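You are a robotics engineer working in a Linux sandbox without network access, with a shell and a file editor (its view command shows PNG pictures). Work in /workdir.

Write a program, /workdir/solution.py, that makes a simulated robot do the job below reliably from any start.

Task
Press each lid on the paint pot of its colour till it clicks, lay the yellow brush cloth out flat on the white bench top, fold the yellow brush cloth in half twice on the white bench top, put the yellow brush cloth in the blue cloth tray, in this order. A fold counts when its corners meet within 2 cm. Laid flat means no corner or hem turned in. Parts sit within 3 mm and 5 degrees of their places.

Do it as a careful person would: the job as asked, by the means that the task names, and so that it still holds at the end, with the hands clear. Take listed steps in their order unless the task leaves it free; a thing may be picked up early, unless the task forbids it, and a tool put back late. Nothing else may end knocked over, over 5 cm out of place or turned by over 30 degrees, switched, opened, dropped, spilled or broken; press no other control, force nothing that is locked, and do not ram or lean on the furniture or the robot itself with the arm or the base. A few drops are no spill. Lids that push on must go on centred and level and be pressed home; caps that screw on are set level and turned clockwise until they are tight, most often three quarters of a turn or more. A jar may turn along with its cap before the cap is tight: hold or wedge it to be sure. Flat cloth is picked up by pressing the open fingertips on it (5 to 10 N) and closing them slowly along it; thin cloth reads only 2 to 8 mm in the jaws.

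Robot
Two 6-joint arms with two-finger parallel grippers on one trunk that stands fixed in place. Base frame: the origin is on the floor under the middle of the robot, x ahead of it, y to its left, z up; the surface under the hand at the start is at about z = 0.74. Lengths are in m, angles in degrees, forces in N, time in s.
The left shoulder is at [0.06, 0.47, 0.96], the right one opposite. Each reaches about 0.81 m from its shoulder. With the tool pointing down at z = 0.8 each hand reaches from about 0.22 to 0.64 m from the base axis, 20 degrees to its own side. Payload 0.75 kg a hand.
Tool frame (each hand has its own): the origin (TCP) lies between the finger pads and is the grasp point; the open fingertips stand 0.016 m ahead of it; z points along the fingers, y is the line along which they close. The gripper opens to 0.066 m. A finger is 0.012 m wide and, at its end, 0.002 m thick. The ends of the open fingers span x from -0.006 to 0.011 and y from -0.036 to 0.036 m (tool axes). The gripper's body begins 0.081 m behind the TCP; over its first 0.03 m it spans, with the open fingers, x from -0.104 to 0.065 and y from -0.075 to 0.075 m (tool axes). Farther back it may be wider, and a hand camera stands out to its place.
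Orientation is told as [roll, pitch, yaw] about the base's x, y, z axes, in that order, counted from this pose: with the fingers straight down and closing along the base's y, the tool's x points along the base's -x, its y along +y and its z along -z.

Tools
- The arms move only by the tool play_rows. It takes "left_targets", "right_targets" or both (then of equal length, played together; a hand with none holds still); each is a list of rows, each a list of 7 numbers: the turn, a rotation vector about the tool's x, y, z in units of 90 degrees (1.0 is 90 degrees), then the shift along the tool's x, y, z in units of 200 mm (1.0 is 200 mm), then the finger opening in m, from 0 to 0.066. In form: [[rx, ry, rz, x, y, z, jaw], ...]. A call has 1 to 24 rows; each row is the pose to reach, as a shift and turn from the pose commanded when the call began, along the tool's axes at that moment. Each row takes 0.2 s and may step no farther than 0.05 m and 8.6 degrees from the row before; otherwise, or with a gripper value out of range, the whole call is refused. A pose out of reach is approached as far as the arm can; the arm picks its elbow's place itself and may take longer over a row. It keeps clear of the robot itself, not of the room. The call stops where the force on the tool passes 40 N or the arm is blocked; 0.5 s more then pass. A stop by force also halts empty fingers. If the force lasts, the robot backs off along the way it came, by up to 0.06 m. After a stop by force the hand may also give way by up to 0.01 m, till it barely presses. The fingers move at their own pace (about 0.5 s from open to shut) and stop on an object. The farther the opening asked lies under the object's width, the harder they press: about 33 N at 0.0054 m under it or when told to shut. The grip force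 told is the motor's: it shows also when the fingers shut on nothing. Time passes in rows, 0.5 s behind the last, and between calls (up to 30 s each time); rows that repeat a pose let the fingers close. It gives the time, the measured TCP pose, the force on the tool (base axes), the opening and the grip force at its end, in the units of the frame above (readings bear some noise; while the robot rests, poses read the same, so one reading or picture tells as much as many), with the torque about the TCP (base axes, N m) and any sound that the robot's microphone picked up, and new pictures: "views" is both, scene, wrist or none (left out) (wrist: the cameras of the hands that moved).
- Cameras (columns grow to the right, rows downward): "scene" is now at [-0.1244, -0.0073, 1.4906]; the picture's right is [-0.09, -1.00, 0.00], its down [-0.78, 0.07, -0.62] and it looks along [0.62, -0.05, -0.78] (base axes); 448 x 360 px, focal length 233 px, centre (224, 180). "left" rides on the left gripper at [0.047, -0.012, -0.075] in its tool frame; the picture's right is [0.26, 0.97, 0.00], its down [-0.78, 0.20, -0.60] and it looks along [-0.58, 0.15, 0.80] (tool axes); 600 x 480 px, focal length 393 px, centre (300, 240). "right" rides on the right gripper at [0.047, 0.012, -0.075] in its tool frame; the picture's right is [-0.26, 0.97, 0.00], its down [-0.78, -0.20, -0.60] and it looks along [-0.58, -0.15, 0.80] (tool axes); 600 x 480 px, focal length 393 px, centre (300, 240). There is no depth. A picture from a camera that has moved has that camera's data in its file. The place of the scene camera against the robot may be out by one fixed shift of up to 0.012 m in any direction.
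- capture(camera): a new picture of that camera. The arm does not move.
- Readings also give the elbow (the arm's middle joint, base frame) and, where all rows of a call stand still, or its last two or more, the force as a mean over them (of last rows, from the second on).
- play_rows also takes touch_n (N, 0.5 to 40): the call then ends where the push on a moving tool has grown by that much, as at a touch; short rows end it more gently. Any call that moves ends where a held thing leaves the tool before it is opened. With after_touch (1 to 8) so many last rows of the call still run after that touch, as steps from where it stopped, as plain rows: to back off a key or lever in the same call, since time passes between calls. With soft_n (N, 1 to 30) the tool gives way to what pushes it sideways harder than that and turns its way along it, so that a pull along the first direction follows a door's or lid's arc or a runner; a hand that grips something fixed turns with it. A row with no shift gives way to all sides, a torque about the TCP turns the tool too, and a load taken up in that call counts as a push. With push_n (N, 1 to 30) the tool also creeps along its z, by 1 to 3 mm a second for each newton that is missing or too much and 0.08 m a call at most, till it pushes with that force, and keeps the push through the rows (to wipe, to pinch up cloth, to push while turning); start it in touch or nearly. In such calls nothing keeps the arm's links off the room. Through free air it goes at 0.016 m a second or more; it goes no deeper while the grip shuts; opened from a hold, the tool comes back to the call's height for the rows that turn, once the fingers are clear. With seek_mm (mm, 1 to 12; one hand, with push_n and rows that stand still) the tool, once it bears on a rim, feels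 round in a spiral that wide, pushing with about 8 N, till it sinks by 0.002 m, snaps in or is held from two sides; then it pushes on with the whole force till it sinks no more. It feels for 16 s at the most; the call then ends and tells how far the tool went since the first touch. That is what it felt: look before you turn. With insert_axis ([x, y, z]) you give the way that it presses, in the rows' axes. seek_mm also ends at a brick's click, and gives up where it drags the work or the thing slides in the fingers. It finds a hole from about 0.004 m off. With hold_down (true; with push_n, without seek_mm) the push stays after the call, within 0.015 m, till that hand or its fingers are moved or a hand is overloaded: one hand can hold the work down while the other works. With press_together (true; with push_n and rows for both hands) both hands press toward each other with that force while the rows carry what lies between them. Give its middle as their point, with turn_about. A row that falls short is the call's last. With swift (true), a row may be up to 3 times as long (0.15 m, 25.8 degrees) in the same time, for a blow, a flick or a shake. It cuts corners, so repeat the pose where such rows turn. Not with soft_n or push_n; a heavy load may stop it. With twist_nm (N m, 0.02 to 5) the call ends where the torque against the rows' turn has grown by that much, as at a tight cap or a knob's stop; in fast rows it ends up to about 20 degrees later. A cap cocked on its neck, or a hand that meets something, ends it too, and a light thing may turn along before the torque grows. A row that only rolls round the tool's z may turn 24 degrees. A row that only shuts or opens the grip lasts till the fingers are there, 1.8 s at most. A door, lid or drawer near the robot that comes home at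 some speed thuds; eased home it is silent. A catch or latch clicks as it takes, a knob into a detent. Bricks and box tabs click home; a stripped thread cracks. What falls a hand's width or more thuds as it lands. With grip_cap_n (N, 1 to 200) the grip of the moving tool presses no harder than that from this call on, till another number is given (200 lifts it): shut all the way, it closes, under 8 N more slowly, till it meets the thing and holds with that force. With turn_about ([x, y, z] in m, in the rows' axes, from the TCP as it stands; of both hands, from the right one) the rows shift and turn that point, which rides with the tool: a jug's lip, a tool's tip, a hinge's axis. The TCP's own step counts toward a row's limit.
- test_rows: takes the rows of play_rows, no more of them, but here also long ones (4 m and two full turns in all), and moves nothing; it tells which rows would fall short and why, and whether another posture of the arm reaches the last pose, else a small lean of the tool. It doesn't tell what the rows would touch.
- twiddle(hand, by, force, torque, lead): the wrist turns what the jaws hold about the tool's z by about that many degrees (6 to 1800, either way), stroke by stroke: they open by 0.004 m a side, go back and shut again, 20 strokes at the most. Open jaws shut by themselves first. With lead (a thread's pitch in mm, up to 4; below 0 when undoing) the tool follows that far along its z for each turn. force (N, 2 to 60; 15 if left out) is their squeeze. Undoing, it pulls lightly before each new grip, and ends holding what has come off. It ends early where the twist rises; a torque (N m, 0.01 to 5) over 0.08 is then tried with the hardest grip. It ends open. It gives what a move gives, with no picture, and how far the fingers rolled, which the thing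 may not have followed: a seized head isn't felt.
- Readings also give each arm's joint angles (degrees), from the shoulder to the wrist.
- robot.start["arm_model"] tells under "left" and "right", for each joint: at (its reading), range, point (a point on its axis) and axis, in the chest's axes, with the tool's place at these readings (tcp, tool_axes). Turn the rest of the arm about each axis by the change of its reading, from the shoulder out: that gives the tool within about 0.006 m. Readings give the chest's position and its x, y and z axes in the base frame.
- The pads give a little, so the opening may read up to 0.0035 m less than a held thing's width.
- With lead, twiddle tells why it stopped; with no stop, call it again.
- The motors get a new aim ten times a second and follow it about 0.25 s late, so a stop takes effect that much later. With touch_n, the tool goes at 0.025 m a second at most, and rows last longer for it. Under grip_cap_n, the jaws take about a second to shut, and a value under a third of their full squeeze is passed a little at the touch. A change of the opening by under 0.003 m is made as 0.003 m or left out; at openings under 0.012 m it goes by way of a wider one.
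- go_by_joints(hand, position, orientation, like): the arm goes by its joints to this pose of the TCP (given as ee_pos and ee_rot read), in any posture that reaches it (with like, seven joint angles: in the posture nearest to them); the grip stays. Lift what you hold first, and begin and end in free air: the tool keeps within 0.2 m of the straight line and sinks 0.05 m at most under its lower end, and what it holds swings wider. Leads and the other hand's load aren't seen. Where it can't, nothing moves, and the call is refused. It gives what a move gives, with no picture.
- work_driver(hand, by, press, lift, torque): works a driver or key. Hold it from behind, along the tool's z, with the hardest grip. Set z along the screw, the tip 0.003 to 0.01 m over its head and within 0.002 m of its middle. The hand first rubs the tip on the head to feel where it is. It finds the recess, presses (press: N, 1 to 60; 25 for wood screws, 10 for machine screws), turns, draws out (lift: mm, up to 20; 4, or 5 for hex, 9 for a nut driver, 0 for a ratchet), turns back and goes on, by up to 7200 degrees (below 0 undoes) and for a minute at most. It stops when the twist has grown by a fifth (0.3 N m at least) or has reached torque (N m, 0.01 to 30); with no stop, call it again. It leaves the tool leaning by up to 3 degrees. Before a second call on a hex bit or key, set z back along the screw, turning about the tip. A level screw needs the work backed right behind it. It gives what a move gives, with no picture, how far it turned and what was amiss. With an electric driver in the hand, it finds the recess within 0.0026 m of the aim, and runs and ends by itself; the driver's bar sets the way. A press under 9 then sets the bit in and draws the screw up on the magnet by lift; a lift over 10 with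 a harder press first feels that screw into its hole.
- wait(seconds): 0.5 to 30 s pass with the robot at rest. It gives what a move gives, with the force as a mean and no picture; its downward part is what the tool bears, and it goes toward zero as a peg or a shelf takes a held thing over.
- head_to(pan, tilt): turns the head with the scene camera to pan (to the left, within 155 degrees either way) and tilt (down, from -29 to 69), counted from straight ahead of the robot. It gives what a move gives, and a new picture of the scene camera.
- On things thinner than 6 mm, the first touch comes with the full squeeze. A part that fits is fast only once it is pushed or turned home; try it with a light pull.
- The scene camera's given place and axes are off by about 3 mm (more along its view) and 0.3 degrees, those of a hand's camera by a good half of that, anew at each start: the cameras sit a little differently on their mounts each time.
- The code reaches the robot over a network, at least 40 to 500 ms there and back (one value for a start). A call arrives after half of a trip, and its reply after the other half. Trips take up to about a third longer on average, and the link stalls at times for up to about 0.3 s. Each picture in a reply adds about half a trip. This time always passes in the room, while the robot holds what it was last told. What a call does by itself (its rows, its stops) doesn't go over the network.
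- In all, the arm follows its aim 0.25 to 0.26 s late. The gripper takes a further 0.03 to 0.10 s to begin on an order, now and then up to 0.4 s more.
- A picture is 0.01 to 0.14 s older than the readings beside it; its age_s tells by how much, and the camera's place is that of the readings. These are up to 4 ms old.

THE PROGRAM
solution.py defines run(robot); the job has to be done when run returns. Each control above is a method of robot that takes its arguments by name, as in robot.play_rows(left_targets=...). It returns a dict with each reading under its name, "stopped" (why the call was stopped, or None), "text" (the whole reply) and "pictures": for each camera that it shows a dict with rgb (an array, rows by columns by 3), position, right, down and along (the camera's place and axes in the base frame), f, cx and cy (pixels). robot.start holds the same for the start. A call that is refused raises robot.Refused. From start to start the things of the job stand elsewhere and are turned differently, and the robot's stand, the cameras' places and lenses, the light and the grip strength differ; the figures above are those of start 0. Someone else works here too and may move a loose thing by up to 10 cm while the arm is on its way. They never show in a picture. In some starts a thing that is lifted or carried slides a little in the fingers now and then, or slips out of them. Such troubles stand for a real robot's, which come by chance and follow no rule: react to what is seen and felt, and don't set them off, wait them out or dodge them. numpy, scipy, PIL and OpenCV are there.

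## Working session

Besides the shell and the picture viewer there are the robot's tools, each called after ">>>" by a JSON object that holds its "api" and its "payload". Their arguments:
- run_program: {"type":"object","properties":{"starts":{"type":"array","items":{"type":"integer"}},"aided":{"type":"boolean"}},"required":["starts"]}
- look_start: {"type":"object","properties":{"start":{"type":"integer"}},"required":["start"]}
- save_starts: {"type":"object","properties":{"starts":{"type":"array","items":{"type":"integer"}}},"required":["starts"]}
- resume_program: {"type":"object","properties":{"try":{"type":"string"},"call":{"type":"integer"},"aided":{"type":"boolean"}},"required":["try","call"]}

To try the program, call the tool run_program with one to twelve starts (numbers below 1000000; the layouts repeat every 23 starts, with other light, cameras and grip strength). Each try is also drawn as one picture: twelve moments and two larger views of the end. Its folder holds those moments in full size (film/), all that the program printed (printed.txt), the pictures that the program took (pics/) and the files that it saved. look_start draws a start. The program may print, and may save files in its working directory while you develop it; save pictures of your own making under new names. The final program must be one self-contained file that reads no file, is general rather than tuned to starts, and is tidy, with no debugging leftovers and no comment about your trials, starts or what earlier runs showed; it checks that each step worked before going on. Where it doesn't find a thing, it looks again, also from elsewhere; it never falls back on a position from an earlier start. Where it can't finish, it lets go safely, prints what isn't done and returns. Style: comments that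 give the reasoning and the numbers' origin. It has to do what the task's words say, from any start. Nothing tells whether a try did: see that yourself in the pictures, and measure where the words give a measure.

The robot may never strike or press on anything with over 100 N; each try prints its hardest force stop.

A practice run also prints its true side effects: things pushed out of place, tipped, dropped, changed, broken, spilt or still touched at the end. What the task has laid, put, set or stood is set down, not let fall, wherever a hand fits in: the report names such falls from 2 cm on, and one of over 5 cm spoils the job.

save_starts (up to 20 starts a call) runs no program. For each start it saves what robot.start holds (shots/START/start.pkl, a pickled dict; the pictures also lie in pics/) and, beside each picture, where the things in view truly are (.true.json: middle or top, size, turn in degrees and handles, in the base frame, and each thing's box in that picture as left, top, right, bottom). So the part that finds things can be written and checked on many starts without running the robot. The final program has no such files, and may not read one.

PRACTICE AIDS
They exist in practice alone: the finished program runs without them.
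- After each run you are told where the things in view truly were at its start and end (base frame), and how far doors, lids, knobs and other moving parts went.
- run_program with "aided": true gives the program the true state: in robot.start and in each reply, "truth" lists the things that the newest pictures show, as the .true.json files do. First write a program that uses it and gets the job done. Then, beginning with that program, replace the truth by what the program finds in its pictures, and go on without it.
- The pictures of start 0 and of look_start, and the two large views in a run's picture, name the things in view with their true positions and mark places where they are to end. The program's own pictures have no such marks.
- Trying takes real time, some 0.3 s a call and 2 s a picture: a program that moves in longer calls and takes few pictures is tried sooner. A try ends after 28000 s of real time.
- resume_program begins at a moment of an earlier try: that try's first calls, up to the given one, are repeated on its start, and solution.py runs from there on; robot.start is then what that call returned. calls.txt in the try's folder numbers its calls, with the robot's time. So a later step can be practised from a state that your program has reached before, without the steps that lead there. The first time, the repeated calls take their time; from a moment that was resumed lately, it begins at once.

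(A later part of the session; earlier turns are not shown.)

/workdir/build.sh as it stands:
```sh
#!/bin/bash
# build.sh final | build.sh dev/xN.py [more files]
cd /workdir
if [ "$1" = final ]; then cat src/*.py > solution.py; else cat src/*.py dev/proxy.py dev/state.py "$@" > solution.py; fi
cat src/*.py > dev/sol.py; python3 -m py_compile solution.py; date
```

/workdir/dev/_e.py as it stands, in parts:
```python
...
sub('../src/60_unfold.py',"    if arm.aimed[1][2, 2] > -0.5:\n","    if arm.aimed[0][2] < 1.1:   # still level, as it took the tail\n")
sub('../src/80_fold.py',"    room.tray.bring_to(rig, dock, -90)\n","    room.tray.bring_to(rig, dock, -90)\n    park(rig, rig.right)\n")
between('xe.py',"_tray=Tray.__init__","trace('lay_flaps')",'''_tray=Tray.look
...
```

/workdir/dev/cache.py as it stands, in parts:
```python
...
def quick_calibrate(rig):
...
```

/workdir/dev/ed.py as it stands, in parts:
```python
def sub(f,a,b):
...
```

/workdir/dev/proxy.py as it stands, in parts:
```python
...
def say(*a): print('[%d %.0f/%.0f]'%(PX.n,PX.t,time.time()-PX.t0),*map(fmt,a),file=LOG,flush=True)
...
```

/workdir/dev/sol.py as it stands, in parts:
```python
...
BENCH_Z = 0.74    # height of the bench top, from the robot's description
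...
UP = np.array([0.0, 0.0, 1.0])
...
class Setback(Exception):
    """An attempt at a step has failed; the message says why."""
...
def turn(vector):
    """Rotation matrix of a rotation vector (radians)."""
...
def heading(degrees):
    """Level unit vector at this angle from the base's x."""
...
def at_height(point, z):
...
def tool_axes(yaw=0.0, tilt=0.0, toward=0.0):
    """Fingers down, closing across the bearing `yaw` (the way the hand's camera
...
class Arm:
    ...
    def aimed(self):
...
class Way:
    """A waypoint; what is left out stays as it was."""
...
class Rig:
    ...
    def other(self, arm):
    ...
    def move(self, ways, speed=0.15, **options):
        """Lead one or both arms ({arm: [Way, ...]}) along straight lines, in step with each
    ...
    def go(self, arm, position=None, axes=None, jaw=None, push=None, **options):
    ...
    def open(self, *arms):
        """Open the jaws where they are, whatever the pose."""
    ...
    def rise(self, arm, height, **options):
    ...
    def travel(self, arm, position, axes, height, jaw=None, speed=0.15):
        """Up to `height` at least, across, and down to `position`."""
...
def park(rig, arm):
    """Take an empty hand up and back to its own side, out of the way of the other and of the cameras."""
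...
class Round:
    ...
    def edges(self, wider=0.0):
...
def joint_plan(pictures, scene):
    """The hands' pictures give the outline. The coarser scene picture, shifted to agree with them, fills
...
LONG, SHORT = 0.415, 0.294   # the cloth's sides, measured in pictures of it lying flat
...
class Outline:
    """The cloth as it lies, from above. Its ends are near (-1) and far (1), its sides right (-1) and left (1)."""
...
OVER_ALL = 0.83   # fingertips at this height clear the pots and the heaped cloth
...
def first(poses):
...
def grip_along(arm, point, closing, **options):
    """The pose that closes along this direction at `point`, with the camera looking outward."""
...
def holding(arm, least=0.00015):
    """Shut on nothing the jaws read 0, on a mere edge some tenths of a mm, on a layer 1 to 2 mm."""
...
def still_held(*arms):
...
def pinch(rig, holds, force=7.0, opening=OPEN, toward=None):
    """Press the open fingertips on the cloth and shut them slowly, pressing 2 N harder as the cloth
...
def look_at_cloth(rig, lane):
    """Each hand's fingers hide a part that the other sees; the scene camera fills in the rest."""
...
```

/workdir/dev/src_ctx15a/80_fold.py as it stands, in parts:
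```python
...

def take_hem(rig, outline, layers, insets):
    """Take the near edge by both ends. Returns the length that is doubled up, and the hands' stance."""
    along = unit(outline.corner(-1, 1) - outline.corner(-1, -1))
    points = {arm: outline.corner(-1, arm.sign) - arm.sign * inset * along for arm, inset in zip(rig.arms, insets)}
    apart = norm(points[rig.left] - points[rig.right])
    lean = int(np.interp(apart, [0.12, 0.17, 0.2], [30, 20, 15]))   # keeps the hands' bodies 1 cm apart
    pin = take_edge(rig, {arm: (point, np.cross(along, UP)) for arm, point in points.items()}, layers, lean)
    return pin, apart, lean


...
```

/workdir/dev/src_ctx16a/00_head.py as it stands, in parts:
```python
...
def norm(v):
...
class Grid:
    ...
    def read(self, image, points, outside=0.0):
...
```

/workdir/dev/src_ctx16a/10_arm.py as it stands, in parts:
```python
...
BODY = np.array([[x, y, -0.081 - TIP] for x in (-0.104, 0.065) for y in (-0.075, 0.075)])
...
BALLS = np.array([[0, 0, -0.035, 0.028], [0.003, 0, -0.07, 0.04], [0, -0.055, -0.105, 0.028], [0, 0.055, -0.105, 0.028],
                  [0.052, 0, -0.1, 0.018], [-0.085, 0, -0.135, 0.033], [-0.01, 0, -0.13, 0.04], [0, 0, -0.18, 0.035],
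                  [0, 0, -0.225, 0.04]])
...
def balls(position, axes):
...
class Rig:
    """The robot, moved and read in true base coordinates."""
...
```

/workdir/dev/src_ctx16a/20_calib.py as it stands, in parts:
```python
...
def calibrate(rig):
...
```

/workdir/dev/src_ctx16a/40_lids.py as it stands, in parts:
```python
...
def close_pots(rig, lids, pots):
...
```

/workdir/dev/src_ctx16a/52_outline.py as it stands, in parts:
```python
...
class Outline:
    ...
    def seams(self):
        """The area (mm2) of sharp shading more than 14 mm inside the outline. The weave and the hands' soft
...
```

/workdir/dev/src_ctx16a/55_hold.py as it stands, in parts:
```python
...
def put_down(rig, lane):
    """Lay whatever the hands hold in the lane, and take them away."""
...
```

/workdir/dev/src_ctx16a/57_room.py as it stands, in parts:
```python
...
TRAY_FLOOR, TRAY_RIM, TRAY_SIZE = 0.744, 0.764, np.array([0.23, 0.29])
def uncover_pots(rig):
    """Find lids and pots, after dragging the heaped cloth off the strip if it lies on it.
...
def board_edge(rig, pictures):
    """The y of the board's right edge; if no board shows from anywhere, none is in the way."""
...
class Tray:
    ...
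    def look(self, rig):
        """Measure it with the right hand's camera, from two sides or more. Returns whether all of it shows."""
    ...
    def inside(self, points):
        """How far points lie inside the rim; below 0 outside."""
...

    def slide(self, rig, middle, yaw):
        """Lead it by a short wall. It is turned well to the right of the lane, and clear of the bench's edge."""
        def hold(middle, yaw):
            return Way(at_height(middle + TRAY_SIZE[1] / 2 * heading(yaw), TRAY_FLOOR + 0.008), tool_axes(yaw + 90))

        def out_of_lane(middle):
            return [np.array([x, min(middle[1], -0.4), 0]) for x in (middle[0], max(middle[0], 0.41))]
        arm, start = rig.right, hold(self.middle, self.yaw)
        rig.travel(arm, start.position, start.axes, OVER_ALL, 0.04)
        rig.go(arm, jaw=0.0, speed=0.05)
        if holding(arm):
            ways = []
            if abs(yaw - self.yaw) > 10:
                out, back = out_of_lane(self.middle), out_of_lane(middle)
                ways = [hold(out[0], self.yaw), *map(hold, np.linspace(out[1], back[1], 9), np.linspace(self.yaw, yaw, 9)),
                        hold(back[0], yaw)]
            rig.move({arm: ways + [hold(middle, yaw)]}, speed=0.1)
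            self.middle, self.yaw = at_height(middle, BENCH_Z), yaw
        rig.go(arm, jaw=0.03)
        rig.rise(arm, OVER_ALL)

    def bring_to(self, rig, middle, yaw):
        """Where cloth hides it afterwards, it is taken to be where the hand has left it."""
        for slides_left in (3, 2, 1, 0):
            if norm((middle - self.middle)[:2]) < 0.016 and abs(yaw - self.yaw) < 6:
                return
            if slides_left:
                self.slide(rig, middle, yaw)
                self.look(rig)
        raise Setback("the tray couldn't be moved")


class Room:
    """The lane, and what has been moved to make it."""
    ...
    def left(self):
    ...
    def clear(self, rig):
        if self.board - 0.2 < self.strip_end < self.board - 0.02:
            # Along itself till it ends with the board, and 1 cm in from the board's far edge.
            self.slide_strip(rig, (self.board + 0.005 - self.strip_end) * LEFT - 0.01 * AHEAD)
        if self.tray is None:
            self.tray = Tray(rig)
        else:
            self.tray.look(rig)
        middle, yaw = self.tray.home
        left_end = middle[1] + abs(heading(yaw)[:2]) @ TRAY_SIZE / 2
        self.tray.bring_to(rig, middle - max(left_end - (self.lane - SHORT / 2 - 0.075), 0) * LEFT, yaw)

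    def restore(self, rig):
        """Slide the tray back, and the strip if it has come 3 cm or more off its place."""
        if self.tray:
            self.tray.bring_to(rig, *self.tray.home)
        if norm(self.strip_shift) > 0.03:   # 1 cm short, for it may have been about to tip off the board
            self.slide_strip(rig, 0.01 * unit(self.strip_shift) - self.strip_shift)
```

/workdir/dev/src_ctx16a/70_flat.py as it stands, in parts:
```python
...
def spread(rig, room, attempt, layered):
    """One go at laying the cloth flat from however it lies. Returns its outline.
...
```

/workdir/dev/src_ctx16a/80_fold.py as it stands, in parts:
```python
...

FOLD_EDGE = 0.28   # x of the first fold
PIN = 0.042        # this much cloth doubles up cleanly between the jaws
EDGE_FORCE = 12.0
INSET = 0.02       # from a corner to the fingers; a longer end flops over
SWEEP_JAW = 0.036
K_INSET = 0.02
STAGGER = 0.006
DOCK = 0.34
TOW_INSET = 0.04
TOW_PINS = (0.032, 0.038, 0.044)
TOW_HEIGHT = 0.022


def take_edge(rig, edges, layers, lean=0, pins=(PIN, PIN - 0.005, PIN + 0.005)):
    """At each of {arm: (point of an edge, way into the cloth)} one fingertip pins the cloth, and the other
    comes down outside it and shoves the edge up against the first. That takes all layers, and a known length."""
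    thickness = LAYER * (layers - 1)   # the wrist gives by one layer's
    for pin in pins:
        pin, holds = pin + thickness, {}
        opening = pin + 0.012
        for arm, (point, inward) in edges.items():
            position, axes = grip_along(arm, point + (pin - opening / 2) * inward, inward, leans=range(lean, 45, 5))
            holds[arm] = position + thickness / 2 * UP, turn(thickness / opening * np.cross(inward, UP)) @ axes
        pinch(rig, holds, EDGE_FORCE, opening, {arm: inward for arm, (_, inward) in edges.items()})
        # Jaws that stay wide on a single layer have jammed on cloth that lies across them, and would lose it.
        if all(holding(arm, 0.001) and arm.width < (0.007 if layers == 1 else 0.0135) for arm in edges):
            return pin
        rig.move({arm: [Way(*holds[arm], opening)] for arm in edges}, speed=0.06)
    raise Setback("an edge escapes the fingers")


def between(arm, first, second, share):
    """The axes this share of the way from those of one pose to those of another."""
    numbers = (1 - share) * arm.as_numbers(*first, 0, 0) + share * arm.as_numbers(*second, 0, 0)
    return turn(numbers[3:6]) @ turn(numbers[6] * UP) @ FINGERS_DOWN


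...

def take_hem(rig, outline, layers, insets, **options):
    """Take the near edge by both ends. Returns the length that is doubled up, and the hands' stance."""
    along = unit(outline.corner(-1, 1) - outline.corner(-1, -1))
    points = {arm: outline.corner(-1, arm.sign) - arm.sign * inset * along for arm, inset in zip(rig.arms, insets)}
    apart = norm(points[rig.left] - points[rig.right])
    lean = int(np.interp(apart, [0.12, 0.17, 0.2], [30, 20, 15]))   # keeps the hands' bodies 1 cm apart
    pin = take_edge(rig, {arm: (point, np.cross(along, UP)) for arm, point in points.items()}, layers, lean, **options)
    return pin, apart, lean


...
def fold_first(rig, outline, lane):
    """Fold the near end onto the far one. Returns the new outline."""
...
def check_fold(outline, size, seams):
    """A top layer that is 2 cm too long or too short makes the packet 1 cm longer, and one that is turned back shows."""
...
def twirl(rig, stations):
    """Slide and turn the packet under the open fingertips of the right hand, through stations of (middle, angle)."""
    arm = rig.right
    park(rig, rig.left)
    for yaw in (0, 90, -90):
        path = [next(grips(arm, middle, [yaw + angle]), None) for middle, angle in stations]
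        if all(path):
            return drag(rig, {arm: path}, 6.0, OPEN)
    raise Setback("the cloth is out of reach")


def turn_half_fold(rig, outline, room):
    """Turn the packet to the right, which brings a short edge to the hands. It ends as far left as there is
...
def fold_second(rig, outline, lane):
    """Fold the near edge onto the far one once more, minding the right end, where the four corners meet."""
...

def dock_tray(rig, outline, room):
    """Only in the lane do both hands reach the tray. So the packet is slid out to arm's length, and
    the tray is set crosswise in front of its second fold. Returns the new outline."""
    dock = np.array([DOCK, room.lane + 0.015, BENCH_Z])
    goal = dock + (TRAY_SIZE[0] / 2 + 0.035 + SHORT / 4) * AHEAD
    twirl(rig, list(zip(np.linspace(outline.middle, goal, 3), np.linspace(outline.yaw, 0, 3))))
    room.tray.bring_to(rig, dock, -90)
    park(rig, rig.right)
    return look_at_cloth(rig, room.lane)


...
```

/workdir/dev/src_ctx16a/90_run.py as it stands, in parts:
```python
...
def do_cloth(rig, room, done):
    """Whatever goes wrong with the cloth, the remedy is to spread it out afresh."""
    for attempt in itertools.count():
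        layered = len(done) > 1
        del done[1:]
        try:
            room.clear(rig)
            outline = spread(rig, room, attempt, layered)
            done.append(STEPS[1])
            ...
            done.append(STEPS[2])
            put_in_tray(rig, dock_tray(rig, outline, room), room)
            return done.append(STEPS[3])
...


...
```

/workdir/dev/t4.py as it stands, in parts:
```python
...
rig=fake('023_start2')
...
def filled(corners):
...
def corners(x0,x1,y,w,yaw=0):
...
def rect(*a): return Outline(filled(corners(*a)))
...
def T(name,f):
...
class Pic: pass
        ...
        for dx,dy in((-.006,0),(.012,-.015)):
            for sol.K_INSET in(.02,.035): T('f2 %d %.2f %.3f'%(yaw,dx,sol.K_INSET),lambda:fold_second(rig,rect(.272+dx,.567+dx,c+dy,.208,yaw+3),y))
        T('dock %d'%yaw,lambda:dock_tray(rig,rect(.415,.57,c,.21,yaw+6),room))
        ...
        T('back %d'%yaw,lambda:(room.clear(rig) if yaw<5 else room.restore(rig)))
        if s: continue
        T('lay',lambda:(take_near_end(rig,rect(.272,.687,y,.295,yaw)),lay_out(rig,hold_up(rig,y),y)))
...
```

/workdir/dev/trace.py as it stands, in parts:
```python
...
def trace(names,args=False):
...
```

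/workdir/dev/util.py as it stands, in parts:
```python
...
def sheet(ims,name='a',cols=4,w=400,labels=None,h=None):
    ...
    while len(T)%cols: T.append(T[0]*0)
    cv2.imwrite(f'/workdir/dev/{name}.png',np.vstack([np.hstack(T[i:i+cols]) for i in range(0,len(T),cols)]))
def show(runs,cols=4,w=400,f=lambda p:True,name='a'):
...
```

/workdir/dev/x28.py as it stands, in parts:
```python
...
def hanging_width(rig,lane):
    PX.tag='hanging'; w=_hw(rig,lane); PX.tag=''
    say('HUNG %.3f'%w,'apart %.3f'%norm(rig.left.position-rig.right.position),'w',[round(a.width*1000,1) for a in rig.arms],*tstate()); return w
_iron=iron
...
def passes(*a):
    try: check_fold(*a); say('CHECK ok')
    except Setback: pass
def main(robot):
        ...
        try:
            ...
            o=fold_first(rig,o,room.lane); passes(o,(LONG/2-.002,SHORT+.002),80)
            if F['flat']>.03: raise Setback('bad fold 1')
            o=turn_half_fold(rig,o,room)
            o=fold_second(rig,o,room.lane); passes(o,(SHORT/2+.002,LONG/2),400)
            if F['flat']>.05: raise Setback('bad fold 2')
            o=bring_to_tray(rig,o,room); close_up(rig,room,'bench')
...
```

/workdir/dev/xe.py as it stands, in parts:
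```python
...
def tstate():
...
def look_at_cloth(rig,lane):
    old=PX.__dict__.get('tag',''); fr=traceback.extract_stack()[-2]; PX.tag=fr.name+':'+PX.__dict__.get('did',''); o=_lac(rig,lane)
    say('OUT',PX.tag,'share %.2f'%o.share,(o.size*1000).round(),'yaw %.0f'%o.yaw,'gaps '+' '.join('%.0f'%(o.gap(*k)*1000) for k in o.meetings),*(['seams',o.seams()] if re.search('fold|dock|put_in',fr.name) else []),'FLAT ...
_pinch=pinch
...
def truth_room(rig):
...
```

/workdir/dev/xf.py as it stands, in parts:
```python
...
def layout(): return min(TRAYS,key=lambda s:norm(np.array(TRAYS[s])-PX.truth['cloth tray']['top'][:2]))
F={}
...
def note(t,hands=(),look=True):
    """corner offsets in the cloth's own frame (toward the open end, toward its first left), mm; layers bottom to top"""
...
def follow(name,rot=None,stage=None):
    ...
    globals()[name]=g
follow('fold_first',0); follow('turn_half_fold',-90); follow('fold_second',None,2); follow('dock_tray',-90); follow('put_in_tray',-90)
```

```bash
cd /workdir; cat > /tmp/e.py <<'E'
import sys; sys.path.insert(0,'/workdir/dev')
from ed import *
f='src/80_fold.py'
between(f,'FOLD_EDGE =','def between','''FOLD_EDGE = 0.28   # x of the first fold
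INSET = 0.02       # from a corner to the fingers; a longer end flops over
SWEEP_JAW = 0.036
K_INSET = 0.035
STAGGER = 0.005
TOW_ASIDE = 0.025
# For so many layers: the length that doubles up cleanly between the jaws, and the force that pins them all.
PINS = {1: (0.042, 12.0), 2: (0.045, 20.0), 4: (0.05, 20.0)}


def take_edge(rig, edges, layers, lean=0):
    """At each of {arm: (point of an edge, way into the cloth)} one fingertip pins the cloth, and the other
    comes down outside it and shoves the edge up against the first. That takes all layers, and a known length."""
    thickness = 0.0012 * (layers - 1)   # when pressed; the wrist gives by one layer's
    length, force = PINS[layers]
    for pin in length + np.array([0, -0.005, 0.004]):
        opening, holds = pin + 0.012, {}
        for arm, (point, inward) in edges.items():
            position, axes = grip_along(arm, point + (pin - opening / 2) * inward, inward, leans=range(lean, 45, 5))
            holds[arm] = position + thickness / 2 * UP, turn(thickness / opening * np.cross(inward, UP)) @ axes
        pinch(rig, holds, force, opening, {arm: inward for arm, (_, inward) in edges.items()})
        # Jaws that stay wide on a single layer have jammed on cloth that lies across them, and would lose it.
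        if all(holding(arm, 0.001) and arm.width < (0.007 if layers == 1 else 0.017) for arm in edges):
            return pin
        rig.move({arm: [Way(*holds[arm], opening)] for arm in edges}, speed=0.06)
    raise Setback("an edge escapes the fingers")


''')
sub(f,'def take_hem(rig, outline, layers, insets, **options):','def take_hem(rig, outline, layers, insets):')
sub(f,'layers, lean, **options)','layers, lean)')
sub(f,'for yaw in (0, 90, -90):','for yaw in (0, -20, 90, -90):')
between(f,'def dock_tray',None,'''def turn_to_tray(rig, outline, room):
    """Turn the packet half round, so that its first fold lies 5 cm from the tray's end. Returns the new outline."""
    room.clear(rig)
    tray = room.tray
    goal = tray.middle - (TRAY_SIZE[1] / 2 + 0.05 + LONG / 4) * heading(tray.yaw)
    twirl(rig, [(outline.middle, outline.yaw), *((goal, angle) for angle in np.linspace(outline.yaw, tray.yaw + 270, 7))])
    return look_at_cloth(rig, goal[1])


def put_in_tray(rig, outline, tray):
    """Tow the packet over the rim by its first fold. Towed across its second fold, or hung in the air, that
    fold would roll and the layers slide on each other. Returns its outline in the tray."""
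    arm, way, out = rig.right, heading(tray.yaw), -outline.across
    park(rig, rig.left)
    # Toward the second fold the two halves lie most closely over each other.
    edge = (outline.meetings[-1, -1] + outline.meetings[1, -1]) / 2 + TOW_ASIDE * outline.ahead
    pin = take_edge(rig, {arm: (edge, -out)}, 4)
    start, axes = arm.aimed
    axes = turn(np.radians(20) * np.cross(UP, way)) @ turn(np.cross(out, way)) @ axes   # the fingers trail
    end = tray.middle + (LONG / 4 - pin / 2) * way + TOW_ASIDE * np.cross(UP, way)
    rig.move({arm: [Way(at_height(start + 0.03 * way, TRAY_RIM + 0.022), axes), Way(at_height(end - 0.13 * way, TRAY_RIM + 0.022)),
                    Way(at_height(end - 0.05 * way, TRAY_RIM + 0.01)), Way(at_height(end, TRAY_FLOOR + 0.012))]}, speed=0.06)
    still_held(arm)
    # The rear finger stays where it is as the jaws open.
    rig.move({arm: [Way(arm.aimed[0] + 0.008 * way, jaw=0.03), Way(arm.aimed[0] + 0.008 * way + 0.06 * UP)]}, speed=0.04)
    tray.look(rig)
    return Outline(joint_plan(tray.pictures, rig.look()), tray.pictures)
''')
f='src/57_room.py'
between(f,'    def slide(self','    def bring_to','''    def slide(self, rig, middle, yaw):
        """Lead it by its far or right end."""
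        path = [Way(at_height(point + TRAY_SIZE[1] / 2 * heading(angle), TRAY_FLOOR + 0.008), tool_axes(angle + 90))
                for point, angle in zip(np.linspace(self.middle, middle, 9), np.linspace(self.yaw, yaw, 9))]
        arm = rig.right
        rig.travel(arm, path[0].position, path[0].axes, OVER_ALL, 0.032)
        rig.go(arm, jaw=0.0, speed=0.05)
        if holding(arm):
            rig.move({arm: path[1:]}, speed=0.1)
            self.middle, self.yaw = at_height(middle, BENCH_Z), yaw
        rig.go(arm, jaw=0.024)
        rig.rise(arm, OVER_ALL)

''')
between(f,"        middle, yaw = self.tray.home\n","\n    def restore","""        # Crosswise, so that the folded cloth can be towed in along its length, and 7.5 cm from the spread one.
        self.tray.bring_to(rig, np.array([0.43, self.lane - SHORT / 2 - 0.075 - TRAY_SIZE[1] / 2, BENCH_Z]), -90)
""")
sub('src/90_run.py','put_in_tray(rig, dock_tray(rig, outline, room), room)','put_in_tray(rig, turn_to_tray(rig, outline, room), room.tray)')
sub('dev/xf.py',"follow('dock_tray',-90); follow('put_in_tray',-90)","follow('turn_to_tray',90); follow('put_in_tray',90)")
sub('dev/xe.py',"fold|dock|put_in","fold|turn_to|put_in")
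f='dev/t4.py'
between(f,"            for sol.K_INSET in","        if s: continue","""            T('f2 %d %.2f'%(yaw,dx),lambda:fold_second(rig,rect(.272+dx,.567+dx,c+dy,.208,yaw+3),y))
        T('dock %d'%yaw,lambda:turn_to_tray(rig,rect(.415,.57,c,.21,yaw+6),room))
        sol.joint_plan=lambda *a:filled(corners(.35,.5,-.45,.21))
        T('tray %d'%yaw,lambda:put_in_tray(rig,rect(.354+yaw*.002,.507+yaw*.002,y-.068,.21,yaw),room.tray))
""")
E
python3 /tmp/e.py; ./build.sh final; cd dev; python3 undef.py sol.py; time python3 t4.py 0 1 2 3 4 7 8 20 21
```

```text
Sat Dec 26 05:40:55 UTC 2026
unused: ['run']
long lines: [316, 879, 2107, 2112, 2135, 2148, 2157, 2172, 2173, 2176]
0 | lane -0.085 left 0.101 | strip | [0. 0. 0.] | edge p22 g0.089 b0.765 | edge p23 g0.086 b0.765 | edge p22 g0.080 b0.765 | diagl0.3 p8 g0.159 b0.816 | diagl0.25 p8 g0.119 b0.816 | diagl0.2 p8 g0.084 b0.816 | diagl0.13 p8 g0.049 b0.816 | diagr0.3 p8 g0.162 b0.816 | diagr0.25 p8 g0.121 b0.816 | diagr0.2 p8 g0.084 b0.816 | diagr0.13 p8 g0.048 b0.816
1 | lane -0.085 left 0.110 | strip | [0. 0. 0.]
2 | lane -0.085 left 0.096 | strip | [0. 0. 0.]
3 | lane -0.104 left 0.009 | strip | [-0.001  0.01   0.   ]
4 | lane -0.085 left 0.097 | strip | [0. 0. 0.]
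7 | lane -0.085 left 0.071 | strip | [-0.002  0.01   0.   ]
8 | lane -0.085 left 0.103 | strip | [0. 0. 0.]
20 | lane -0.085 left 0.170 | strip | [0. 0. 0.]
21 | lane -0.085 left 0.009 | strip | [-0.001  0.01   0.   ]
real	1m29.703s
user	1m29.600s
sys	0m0.148s
```

```bash
cd /workdir; cat > dev/xu.py <<'E'
def view_of(point,yaw,lean,off,distance):
    axes=tool_axes(yaw,lean,yaw); a=np.radians(lean+off)
    return point-distance*(np.sin(a)*heading(yaw)-np.cos(a)*UP)-axes@[.047,0,-.091],axes
def close_up(rig,o,t):
    """the corner where the four meet (near left): from above, from the open side, from the short side"""
    k=o.meetings[-1,1]+.015*(o.ahead-o.across)+.006*UP; arm=rig.right; park(rig,rig.left)
    try:
        PX.tag='above'+t; look_from(rig,arm,[view_of(k,o.yaw,-20,22,.17)])
        PX.tag='open'+t; look_from(rig,arm,[view_of(k,o.yaw,5,36,.17)])
        if t=='bench': park(rig,arm); arm=rig.left
        PX.tag='short'+t; look_from(rig,arm,[view_of(k,o.yaw-90,8,36,.18)])
    finally: PX.tag=''
E
cat > dev/x32.py <<'E'
trace('')
_pu=pick_up
def pick_up(rig,outline,room,n):
    a=_pu(rig,outline,room,n); say('PICK',n,'share %.2f'%outline.share,'w %.1f'%(a.width*1000)); return a
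_hw=hanging_width
def hanging_width(rig,lane):
    PX.tag='hanging'; w=_hw(rig,lane); PX.tag=''
    say('HUNG %.3f'%w,'apart %.3f'%norm(rig.left.position-rig.right.position),'w',[round(a.width*1000,1) for a in rig.arms],*tstate()); return w
_iron=iron
def iron(rig,places,way,layers):
    note('rolled'); _iron(rig,places,way,layers)
def passes(*a):
    try: check_fold(*a); say('CHECK ok')
    except Setback: pass
def main(robot):
    global TOW_ASIDE
    CAP[0]=2700
    rig=Rig(robot); k=layout(); cycle=0; layered=False
    if k in(0,1,2,5,6,9,11,12,14,15,16,22): quick_calibrate(rig); room=truth_room(rig)
    else:
        calibrate(rig); say('CALIBRATED'); lids,pots,pictures=uncover_pots(rig); say('FOUND',list(lids),list(pots)); close_pots(rig,lids,pots); say('LIDS')
        room=Room(pots,board_edge(rig,pictures)); say('ROOM',room.board,room.strip_end)
    for attempt in range(20):
        TOW_ASIDE=(.02,.035)[(k+cycle)%2]
        try:
            was,layered=layered,False
            room.clear(rig); o=spread(rig,room,attempt,was); layered=True
            cycle+=1; say('VARIANT',k,'aside',TOW_ASIDE)
            o=fold_first(rig,o,room.lane); passes(o,(LONG/2-.002,SHORT+.002),80)
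            if F['flat']>.03: raise Setback('bad fold 1')
            o=turn_half_fold(rig,o,room)
            o=fold_second(rig,o,room.lane); passes(o,(SHORT/2+.002,LONG/2),400)
            if F['flat']>.06: raise Setback('bad fold 2')
            o=turn_to_tray(rig,o,room); close_up(rig,o,'bench')
            o=put_in_tray(rig,o,room.tray); say('INTRAY',(o.size*1000).round(),'yaw %.0f'%o.yaw,'inside %.3f'%room.tray.inside(o.points).min(),'seams',o.seams()); close_up(rig,o,'tray')
            if k in(3,4,8,20,21): room.restore(rig); note('restored'); put_down(rig,room.lane); say('RESTORED'); return
        except Setback: pass
        except robot.Refused as e: say('REFUSED',e)
        put_down(rig,room.lane)
E
cat > dev/_t.py <<'E'
import sys; sys.argv=['']; exec(open('t4.py').read()); exec(open('xu.py').read()); PX=Pic(); y=-.085
_lf=look_from
def look_from(r,a,p):
    x=_lf(r,a,p); print(PX.tag,len(x),a.aimed[0].round(3),np.degrees(np.arccos(-a.aimed[1][2,2])).round(),(balls(*a.aimed)[2:,2]-BALLS[2:,3]).min().round(3),(a.aimed[0]+BODY@a.aimed[1].T)[:,0].min().round(3))
for yy,t in((y-.068,'bench'),(-.452,'tray')): T('c',lambda:close_up(rig,rect(.354,.507,yy,.21,3),t))
print(res)
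E
cd dev; python3 _t.py; cd ..; ./build.sh dev/trace.py dev/cache.py dev/xe.py dev/xf.py dev/xu.py dev/x32.py
```

```text
abovebench 1 [ 0.371 -0.064  0.814] 20.0 0.879 0.339
openbench 1 [ 0.307 -0.067  0.788] 5.0 0.864 0.23
shortbench 1 [0.361 0.001 0.792] 8.0 0.866 0.282
abovetray 1 [ 0.371 -0.364  0.814] 20.0 0.879 0.339
opentray 1 [ 0.307 -0.367  0.788] 5.0 0.864 0.23
shorttray 1 [ 0.36  -0.299  0.792] 8.0 0.866 0.282
[]
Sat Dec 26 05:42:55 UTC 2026
```

>>> {"api": "run_program", "payload": {"starts": [1,2,3,4,5,8,11,12,14,15,20,21], "aided": true}}

```text
start 1: the program ran to its end; ended at 1441 s after 664 calls; force stops 0; side effects: cloth tray was pushed out of place; brush cloth is still touched; picture: runs/047_start1/film.png
truly, at the start (base frame, m): paint pot strip middle [0.415, 0.245, 0.766], turned -88.0 degrees; blue pot lid middle [0.326, 0.188, 0.754], turned 130.0 degrees; green pot lid middle [0.283, 0.111, 0.751], turned -8.0 degrees; red pot lid middle [0.313, 0.384, 0.751], turned 33.0 degrees; black pot lid middle [0.302, 0.278, 0.754], turned 169.0 degrees; yellow brush cloth middle [0.441, -0.131, 0.762], its own corners [[0.371, -0.217, 0.745], [0.437, -0.145, 0.741], [0.508, -0.043, 0.741], [0.352, -0.172, 0.753]], 21% lying open; white bench top top [0.6, -0.23, 0.74], turned -90.0 degrees; cloth tray top [0.461, -0.383, 0.744], turned -103.0 degrees; paint pot board middle [0.37, 0.243, 0.744], turned -88.0 degrees; blue cloth tray middle [0.461, -0.383, 0.752], turned -103.0 degrees
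truly, at the end (base frame, m): paint pot strip middle [0.415, 0.245, 0.766], turned -88.0 degrees; blue pot lid middle [0.326, 0.188, 0.754], turned 130.0 degrees; green pot lid middle [0.283, 0.111, 0.751], turned -8.0 degrees; red pot lid middle [0.313, 0.384, 0.751], turned 33.0 degrees; black pot lid middle [0.302, 0.278, 0.754], turned 169.0 degrees; yellow brush cloth middle [0.538, -0.064, 0.761], its own corners [[0.449, -0.158, 0.747], [0.537, 0.155, 0.822], [0.388, -0.039, 0.741], [0.611, -0.262, 0.746]], 49% lying open; cloth tray top [0.427, -0.458, 0.744], turned -179.0 degrees; paint pot board middle [0.37, 0.243, 0.744], turned -88.0 degrees; small green canvas middle [0.891, 0.27, 0.748], turned -176.0 degrees; blue cloth tray middle [0.427, -0.458, 0.752], turned -179.0 degrees
dev time cap

start 2: the program ran to its end; ended at 1402 s after 645 calls; force stops 1, the hardest at 40 N; side effects: cloth tray was pushed out of place; brush cloth is still touched; picture: runs/047_start2/film.png
truly, at the start (base frame, m): paint pot strip middle [0.428, 0.344, 0.766], turned -94.0 degrees; blue pot lid middle [0.278, 0.209, 0.754], turned 9.0 degrees; green pot lid middle [0.33, 0.284, 0.754], turned 89.0 degrees; red pot lid middle [0.317, 0.375, 0.753], turned -51.0 degrees; black pot lid middle [0.385, 0.122, 0.754], turned 164.0 degrees; yellow brush cloth middle [0.47, -0.113, 0.763], its own corners [[0.386, -0.194, 0.742], [0.472, -0.141, 0.741], [0.557, -0.053, 0.741], [0.376, -0.109, 0.75]], 23% lying open; white bench top top [0.6, -0.23, 0.74], turned -90.0 degrees; cloth tray top [0.418, -0.507, 0.744], turned -78.0 degrees; paint pot board middle [0.361, 0.234, 0.744], turned -96.0 degrees
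truly, at the end (base frame, m): paint pot strip middle [0.428, 0.344, 0.766], turned -94.0 degrees; blue pot lid middle [0.278, 0.209, 0.754], turned 9.0 degrees; green pot lid middle [0.33, 0.284, 0.754], turned 89.0 degrees; red pot lid middle [0.317, 0.375, 0.753], turned -51.0 degrees; yellow brush cloth middle [0.323, -0.089, 0.783], its own corners [[0.269, -0.239, 0.891], [0.482, -0.234, 0.75], [0.479, 0.057, 0.748], [0.261, 0.053, 0.89]], 57% lying open; white bench top top [0.6, -0.23, 0.74], turned -90.0 degrees; cloth tray top [0.42, -0.45, 0.744], turned -179.0 degrees; paint pot board middle [0.361, 0.234, 0.744], turned -96.0 degrees; blue cloth tray middle [0.42, -0.45, 0.752], turned -179.0 degrees
dev time cap

start 3: the program ran to its end; ended at 1219 s after 621 calls; force stops 0; side effects: none; picture: runs/047_start3/film.png
truly, at the start (base frame, m): paint pot strip middle [0.442, 0.117, 0.766], turned 79.0 degrees; blue pot lid middle [0.438, 0.325, 0.754], turned 88.0 degrees; green pot lid middle [0.288, 0.325, 0.753], turned -149.0 degrees; red pot lid middle [0.376, 0.337, 0.754], turned 80.0 degrees; black pot lid middle [0.332, 0.167, 0.754], turned -113.0 degrees; yellow brush cloth middle [0.498, -0.055, 0.763], its own corners [[0.432, -0.148, 0.742], [0.515, -0.068, 0.741], [0.564, 0.033, 0.741], [0.442, -0.074, 0.781]], 24% lying open; white bench top top [0.6, -0.23, 0.74], turned -90.0 degrees; cloth tray top [0.431, -0.383, 0.744], turned -103.0 degrees; paint pot board middle [0.37, 0.21, 0.744], turned -95.0 degrees; blue cloth tray middle [0.431, -0.383, 0.752], turned -103.0 degrees
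truly, at the end (base frame, m): paint pot strip middle [0.438, 0.129, 0.766], turned 79.0 degrees; blue pot lid middle [0.421, 0.041, 0.781], turned 96.0 degrees; green pot lid middle [0.432, 0.1, 0.782], turned -171.0 degrees; red pot lid middle [0.443, 0.159, 0.781], turned 115.0 degrees; black pot lid middle [0.454, 0.218, 0.781], turned -110.0 degrees; yellow brush cloth middle [0.429, -0.37, 0.75], its own corners [[0.314, -0.401, 0.748], [0.316, -0.392, 0.753], [0.302, -0.386, 0.748], [0.316, -0.399, 0.746]], 26% lying open; white bench top top [0.6, -0.23, 0.74], turned -90.0 degrees; cloth tray top [0.433, -0.377, 0.744], turned -104.0 degrees; blue cloth tray middle [0.433, -0.377, 0.752], turned -104.0 degrees; paint pot board middle [0.369, 0.21, 0.744], turned -95.0 degrees

start 4: the program ran to its end; ended at 1416 s after 683 calls; force stops 0; side effects: cloth tray was pushed out of place; brush cloth is still touched; picture: runs/047_start4/film.png
truly, at the start (base frame, m): paint pot strip middle [0.433, 0.311, 0.766], turned -75.0 degrees; blue pot lid middle [0.292, 0.178, 0.754], turned -21.0 degrees; green pot lid middle [0.342, 0.102, 0.754], turned -73.0 degrees; red pot lid middle [0.307, 0.37, 0.752], turned -111.0 degrees; black pot lid middle [0.344, 0.268, 0.754], turned -180.0 degrees; yellow brush cloth middle [0.457, -0.088, 0.762], its own corners [[0.377, -0.17, 0.745], [0.474, -0.104, 0.741], [0.532, -0.009, 0.741], [0.395, -0.103, 0.761]], 24% lying open; white bench top top [0.6, -0.23, 0.74], turned -90.0 degrees; cloth tray top [0.448, -0.339, 0.744], turned -89.0 degrees; paint pot board middle [0.365, 0.233, 0.744], turned -86.0 degrees; blue cloth tray middle [0.448, -0.339, 0.752], turned -89.0 degrees
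truly, at the end (base frame, m): paint pot strip middle [0.433, 0.312, 0.766], turned -73.0 degrees; blue pot lid middle [0.407, 0.398, 0.781], turned -18.0 degrees; green pot lid middle [0.424, 0.341, 0.781], turned -71.0 degrees; red pot lid middle [0.441, 0.283, 0.781], turned -110.0 degrees; black pot lid middle [0.458, 0.226, 0.781], turned 180.0 degrees; yellow brush cloth middle [0.472, -0.127, 1.289], its own corners [[0.537, -0.152, 1.15], [0.478, -0.102, 1.311], [0.451, 0.016, 1.31], [0.455, -0.106, 1.317]], 17% lying open; white bench top top [0.6, -0.23, 0.74], turned -90.0 degrees; cloth tray top [0.437, -0.453, 0.744], turned -178.0 degrees
dev time cap

start 5: the program ran to its end; ended at 1438 s after 657 calls; force stops 0; side effects: cloth tray was pushed out of place; brush cloth is still touched; picture: runs/047_start5/film.png
truly, at the start (base frame, m): paint pot strip middle [0.426, 0.234, 0.766], turned -88.0 degrees; blue pot lid middle [0.309, 0.18, 0.754], turned 90.0 degrees; green pot lid middle [0.31, 0.107, 0.752], turned 35.0 degrees; red pot lid middle [0.35, 0.344, 0.754], turned 146.0 degrees; black pot lid middle [0.335, 0.264, 0.754], turned 92.0 degrees; yellow brush cloth middle [0.437, -0.137, 0.761], its own corners [[0.36, -0.217, 0.749], [0.459, -0.159, 0.741], [0.505, -0.061, 0.741], [0.34, -0.154, 0.746]], 23% lying open; white bench top top [0.6, -0.23, 0.74], turned -90.0 degrees; cloth tray top [0.449, -0.436, 0.744], turned -90.0 degrees; paint pot board middle [0.381, 0.232, 0.744], turned -88.0 degrees
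truly, at the end (base frame, m): paint pot strip middle [0.426, 0.234, 0.766], turned -88.0 degrees; blue pot lid middle [0.309, 0.18, 0.754], turned 90.0 degrees; green pot lid middle [0.31, 0.107, 0.752], turned 35.0 degrees; red pot lid middle [0.35, 0.344, 0.754], turned 146.0 degrees; black pot lid middle [0.335, 0.264, 0.754], turned 92.0 degrees; yellow brush cloth middle [0.53, -0.064, 0.754], its own corners [[0.409, -0.206, 0.741], [0.511, 0.138, 0.86], [0.383, -0.002, 0.741], [0.607, -0.277, 0.744]], 52% lying open; white bench top top [0.6, -0.23, 0.74], turned -90.0 degrees; cloth tray top [0.421, -0.456, 0.744], turned -179.0 degrees; paint pot board middle [0.381, 0.232, 0.744], turned -88.0 degrees; small green canvas middle [0.891, 0.27, 0.748], turned -176.0 degrees; blue cloth tray middle [0.421, -0.456, 0.752], turned -179.0 degrees
dev time cap

start 8: the program ran to its end; ended at 1117 s after 617 calls; force stops 0; side effects: none; picture: runs/047_start8/film.png
truly, at the start (base frame, m): paint pot strip middle [0.419, 0.283, 0.766], turned -83.0 degrees; blue pot lid middle [0.315, 0.208, 0.754], turned 86.0 degrees; green pot lid middle [0.353, 0.107, 0.754], turned 141.0 degrees; red pot lid middle [0.302, 0.369, 0.753], turned 109.0 degrees; black pot lid middle [0.319, 0.275, 0.754], turned 86.0 degrees; yellow brush cloth middle [0.486, -0.096, 0.758], its own corners [[0.411, -0.188, 0.741], [0.487, -0.12, 0.741], [0.569, -0.064, 0.741], [0.398, -0.122, 0.747]], 28% lying open; white bench top top [0.6, -0.23, 0.74], turned -90.0 degrees; cloth tray top [0.435, -0.346, 0.744], turned -75.0 degrees; paint pot board middle [0.362, 0.239, 0.744], turned -94.0 degrees; blue cloth tray middle [0.435, -0.346, 0.752],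 turned -75.0 degrees
truly, at the end (base frame, m): paint pot strip middle [0.414, 0.286, 0.766], turned -82.0 degrees; blue pot lid middle [0.402, 0.375, 0.781], turned 86.0 degrees; green pot lid middle [0.41, 0.316, 0.781], turned 137.0 degrees; red pot lid middle [0.418, 0.256, 0.781], turned 107.0 degrees; black pot lid middle [0.426, 0.197, 0.781], turned 84.0 degrees; yellow brush cloth middle [0.444, -0.335, 0.75], its own corners [[0.369, -0.426, 0.747], [0.366, -0.419, 0.752], [0.341, -0.415, 0.747], [0.363, -0.419, 0.747]], 27% lying open; white bench top top [0.6, -0.23, 0.74], turned -90.0 degrees; cloth tray top [0.433, -0.339, 0.744], turned -76.0 degrees; blue cloth tray middle [0.433, -0.339, 0.752], turned -76.0 degrees; paint pot board middle [0.362, 0.239, 0.744], turned -94.0 degrees

start 11: the program ran to its end; ended at 1428 s after 688 calls; force stops 0; side effects: cloth tray was pushed out of place; brush cloth is still touched; picture: runs/047_start11/film.png
truly, at the start (base frame, m): paint pot strip middle [0.423, 0.255, 0.766], turned 89.0 degrees; blue pot lid middle [0.281, 0.1, 0.751], turned -78.0 degrees; green pot lid middle [0.353, 0.101, 0.754], turned -89.0 degrees; red pot lid middle [0.31, 0.375, 0.751], turned 111.0 degrees; black pot lid middle [0.284, 0.267, 0.754], turned -50.0 degrees; yellow brush cloth middle [0.457, -0.088, 0.762], its own corners [[0.377, -0.17, 0.745], [0.474, -0.104, 0.741], [0.532, -0.009, 0.741], [0.395, -0.103, 0.761]], 24% lying open; white bench top top [0.6, -0.23, 0.74], turned -90.0 degrees; cloth tray top [0.461, -0.425, 0.744], turned -93.0 degrees; paint pot board middle [0.358, 0.237, 0.744], turned -82.0 degrees
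truly, at the end (base frame, m): paint pot strip middle [0.423, 0.255, 0.766], turned 89.0 degrees; blue pot lid middle [0.281, 0.1, 0.751], turned -78.0 degrees; green pot lid middle [0.353, 0.101, 0.754], turned -89.0 degrees; red pot lid middle [0.31, 0.375, 0.751], turned 111.0 degrees; black pot lid middle [0.284, 0.267, 0.754], turned -50.0 degrees; yellow brush cloth middle [0.393, -0.11, 1.032], its own corners [[0.38, 0.026, 0.822], [0.39, 0.052, 1.202], [0.392, -0.21, 1.192], [0.398, -0.264, 0.838]], 6% lying open; cloth tray top [0.422, -0.455, 0.744], turned -179.0 degrees
dev time cap

start 12: the program ran to its end; ended at 1266 s after 536 calls; force stops 0; side effects: cloth tray was pushed out of place; picture: runs/047_start12/film.png
truly, at the start (base frame, m): paint pot strip middle [0.413, 0.337, 0.766], turned 93.0 degrees; blue pot lid middle [0.344, 0.267, 0.754], turned 39.0 degrees; green pot lid middle [0.356, 0.13, 0.754], turned -127.0 degrees; red pot lid middle [0.277, 0.351, 0.754], turned 132.0 degrees; black pot lid middle [0.45, 0.157, 0.754], turned -163.0 degrees; yellow brush cloth middle [0.444, -0.067, 0.758], its own corners [[0.359, -0.143, 0.741], [0.433, -0.085, 0.741], [0.505, 0.021, 0.741], [0.309, -0.038, 0.741]], 27% lying open; white bench top top [0.6, -0.23, 0.74], turned -90.0 degrees; cloth tray top [0.441, -0.393, 0.744], turned -83.0 degrees; paint pot board middle [0.362, 0.25, 0.744], turned -86.0 degrees; blue cloth tray middle [0.441, -0.393, 0.752], turned -83.0 degrees
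truly, at the end (base frame, m): paint pot strip middle [0.413, 0.337, 0.766], turned 93.0 degrees; blue pot lid middle [0.344, 0.267, 0.754], turned 39.0 degrees; green pot lid middle [0.356, 0.13, 0.754], turned -127.0 degrees; red pot lid middle [0.277, 0.351, 0.754], turned 132.0 degrees; black pot lid middle [0.45, 0.157, 0.754], turned -163.0 degrees; yellow brush cloth middle [0.391, -0.11, 0.744], its own corners [[0.593, -0.26, 0.748], [0.216, -0.195, 0.741], [0.199, 0.035, 0.775], [0.57, 0.002, 0.762]], 88% lying open; cloth tray top [0.428, -0.448, 0.744], turned -178.0 degrees; paint pot board middle [0.362, 0.25, 0.744], turned -86.0 degrees; blue cloth tray middle [0.428, -0.448, 0.752], turned -178.0 degrees
dev time cap

start 14: the program ran to its end; ended at 1263 s after 541 calls; force stops 0; side effects: cloth tray was pushed out of place; brush cloth is still touched; picture: runs/047_start14/film.png
truly, at the start (base frame, m): paint pot strip middle [0.447, 0.351, 0.766], turned 83.0 degrees; blue pot lid middle [0.34, 0.212, 0.754], turned 90.0 degrees; green pot lid middle [0.341, 0.144, 0.754], turned 90.0 degrees; red pot lid middle [0.447, 0.161, 0.754], turned 44.0 degrees; black pot lid middle [0.34, 0.28, 0.754], turned 90.0 degrees; yellow brush cloth middle [0.505, -0.092, 0.765], its own corners [[0.442, -0.18, 0.744], [0.517, -0.102, 0.741], [0.56, -0.021, 0.741], [0.42, -0.057, 0.741]], 20% lying open; white bench top top [0.6, -0.23, 0.74], turned -90.0 degrees; cloth tray top [0.419, -0.444, 0.744], turned -104.0 degrees; paint pot board middle [0.385, 0.246, 0.744], turned -90.0 degrees
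truly, at the end (base frame, m): paint pot strip middle [0.447, 0.351, 0.766], turned 83.0 degrees; blue pot lid middle [0.34, 0.212, 0.754], turned 90.0 degrees; green pot lid middle [0.341, 0.144, 0.754], turned 90.0 degrees; red pot lid middle [0.447, 0.161, 0.754], turned 44.0 degrees; black pot lid middle [0.34, 0.28, 0.754], turned 90.0 degrees; yellow brush cloth middle [0.398, -0.101, 1.058], its own corners [[0.388, 0.056, 1.203], [0.347, -0.012, 0.91], [0.424, -0.206, 0.833], [0.384, -0.2, 1.187]], 12% lying open; cloth tray top [0.422, -0.452, 0.744], turned -179.0 degrees
dev time cap

start 15: the program ran to its end; ended at 1338 s after 678 calls; force stops 0; side effects: cloth tray was pushed out of place; brush cloth is still touched; picture: runs/047_start15/film.png
truly, at the start (base frame, m): paint pot strip middle [0.457, 0.332, 0.764], turned 96.0 degrees; blue pot lid middle [0.271, 0.199, 0.753], turned -78.0 degrees; green pot lid middle [0.344, 0.152, 0.754], turned 94.0 degrees; red pot lid middle [0.329, 0.351, 0.754], turned 130.0 degrees; black pot lid middle [0.316, 0.268, 0.754], turned 91.0 degrees; yellow brush cloth middle [0.457, -0.088, 0.762], its own corners [[0.377, -0.17, 0.745], [0.474, -0.104, 0.741], [0.532, -0.009, 0.741], [0.395, -0.103, 0.761]], 24% lying open; white bench top top [0.6, -0.23, 0.74], turned -90.0 degrees; cloth tray top [0.428, -0.404, 0.744], turned -100.0 degrees; paint pot board middle [0.362, 0.235, 0.744], turned -89.0 degrees
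truly, at the end (base frame, m): paint pot strip middle [0.457, 0.332, 0.764], turned 96.0 degrees; blue pot lid middle [0.271, 0.199, 0.753], turned -78.0 degrees; green pot lid middle [0.344, 0.152, 0.754], turned 94.0 degrees; red pot lid middle [0.329, 0.351, 0.754], turned 130.0 degrees; black pot lid middle [0.316, 0.268, 0.754], turned 91.0 degrees; yellow brush cloth middle [0.438, -0.033, 1.119], its own corners [[0.302, -0.022, 1.177], [0.426, -0.075, 0.891], [0.436, -0.043, 0.948], [0.449, 0.001, 1.255]], 13% lying open; white bench top top [0.6, -0.23, 0.74], turned -90.0 degrees; cloth tray top [0.426, -0.446, 0.744], turned -178.0 degrees; blue cloth tray middle [0.426, -0.446, 0.752], turned -178.0 degrees
dev time cap

start 20: the program ran to its end; ended at 1297 s after 705 calls; force stops 0; side effects: none; picture: runs/047_start20/film.png
truly, at the start (base frame, m): paint pot strip middle [0.379, 0.308, 0.766], turned -95.0 degrees; blue pot lid middle [0.276, 0.267, 0.754], turned 92.0 degrees; green pot lid middle [0.295, 0.175, 0.754], turned -132.0 degrees; red pot lid middle [0.27, 0.403, 0.754], turned 92.0 degrees; black pot lid middle [0.273, 0.335, 0.754], turned 92.0 degrees; yellow brush cloth middle [0.465, -0.072, 0.763], its own corners [[0.388, -0.149, 0.744], [0.477, -0.088, 0.741], [0.536, -0.01, 0.741], [0.366, -0.066, 0.741]], 21% lying open; white bench top top [0.6, -0.18, 0.74], turned -90.0 degrees; cloth tray top [0.447, -0.302, 0.744], turned -85.0 degrees; paint pot board middle [0.319, 0.303, 0.744], turned -88.0 degrees; blue cloth tray middle [0.447, -0.302, 0.752], turned -85.0 degrees
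truly, at the end (base frame, m): paint pot strip middle [0.377, 0.308, 0.766], turned -96.0 degrees; blue pot lid middle [0.386, 0.398, 0.781], turned 83.0 degrees; green pot lid middle [0.38, 0.338, 0.781], turned -132.0 degrees; red pot lid middle [0.373, 0.278, 0.781], turned 83.0 degrees; black pot lid middle [0.367, 0.219, 0.781], turned 73.0 degrees; yellow brush cloth middle [0.448, -0.298, 0.749], its own corners [[0.339, -0.361, 0.745], [0.354, -0.369, 0.746], [0.354, -0.369, 0.748], [0.357, -0.358, 0.761]], 26% lying open; white bench top top [0.6, -0.18, 0.74], turned -90.0 degrees; cloth tray top [0.447, -0.298, 0.744], turned -85.0 degrees; paint pot board middle [0.319, 0.303, 0.744], turned -88.0 degrees; blue cloth tray middle [0.447, -0.298, 0.752], turned -85.0 degrees

start 21: the program ran to its end; ended at 1332 s after 745 calls; force stops 0; side effects: none; picture: runs/047_start21/film.png
truly, at the start (base frame, m): paint pot strip middle [0.42, 0.118, 0.766], turned 83.0 degrees; blue pot lid middle [0.431, 0.328, 0.754], turned -69.0 degrees; green pot lid middle [0.308, 0.106, 0.753], turned -52.0 degrees; red pot lid middle [0.338, 0.377, 0.753], turned -139.0 degrees; black pot lid middle [0.292, 0.184, 0.754], turned -136.0 degrees; yellow brush cloth middle [0.424, -0.041, 0.767], its own corners [[0.351, -0.117, 0.741], [0.433, -0.052, 0.741], [0.479, 0.052, 0.741], [0.357, -0.09, 0.745]], 18% lying open; white bench top top [0.6, -0.23, 0.74], turned -90.0 degrees; cloth tray top [0.454, -0.452, 0.744], turned -70.0 degrees; paint pot board middle [0.367, 0.242, 0.744], turned -89.0 degrees
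truly, at the end (base frame, m): paint pot strip middle [0.414, 0.134, 0.766], turned 83.0 degrees; blue pot lid middle [0.404, 0.045, 0.781], turned -70.0 degrees; green pot lid middle [0.41, 0.104, 0.781], turned -55.0 degrees; red pot lid middle [0.417, 0.164, 0.781], turned -138.0 degrees; black pot lid middle [0.424, 0.223, 0.781], turned -132.0 degrees; yellow brush cloth middle [0.449, -0.43, 0.75], its own corners [[0.344, -0.502, 0.749], [0.362, -0.51, 0.745], [0.364, -0.512, 0.746], [0.371, -0.504, 0.758]], 26% lying open; white bench top top [0.6, -0.23, 0.74], turned -90.0 degrees; cloth tray top [0.452, -0.445, 0.744], turned -71.0 degrees; blue cloth tray middle [0.452, -0.445, 0.752], turned -71.0 degrees; paint pot board middle [0.367, 0.243, 0.744], turned -89.0 degrees
```

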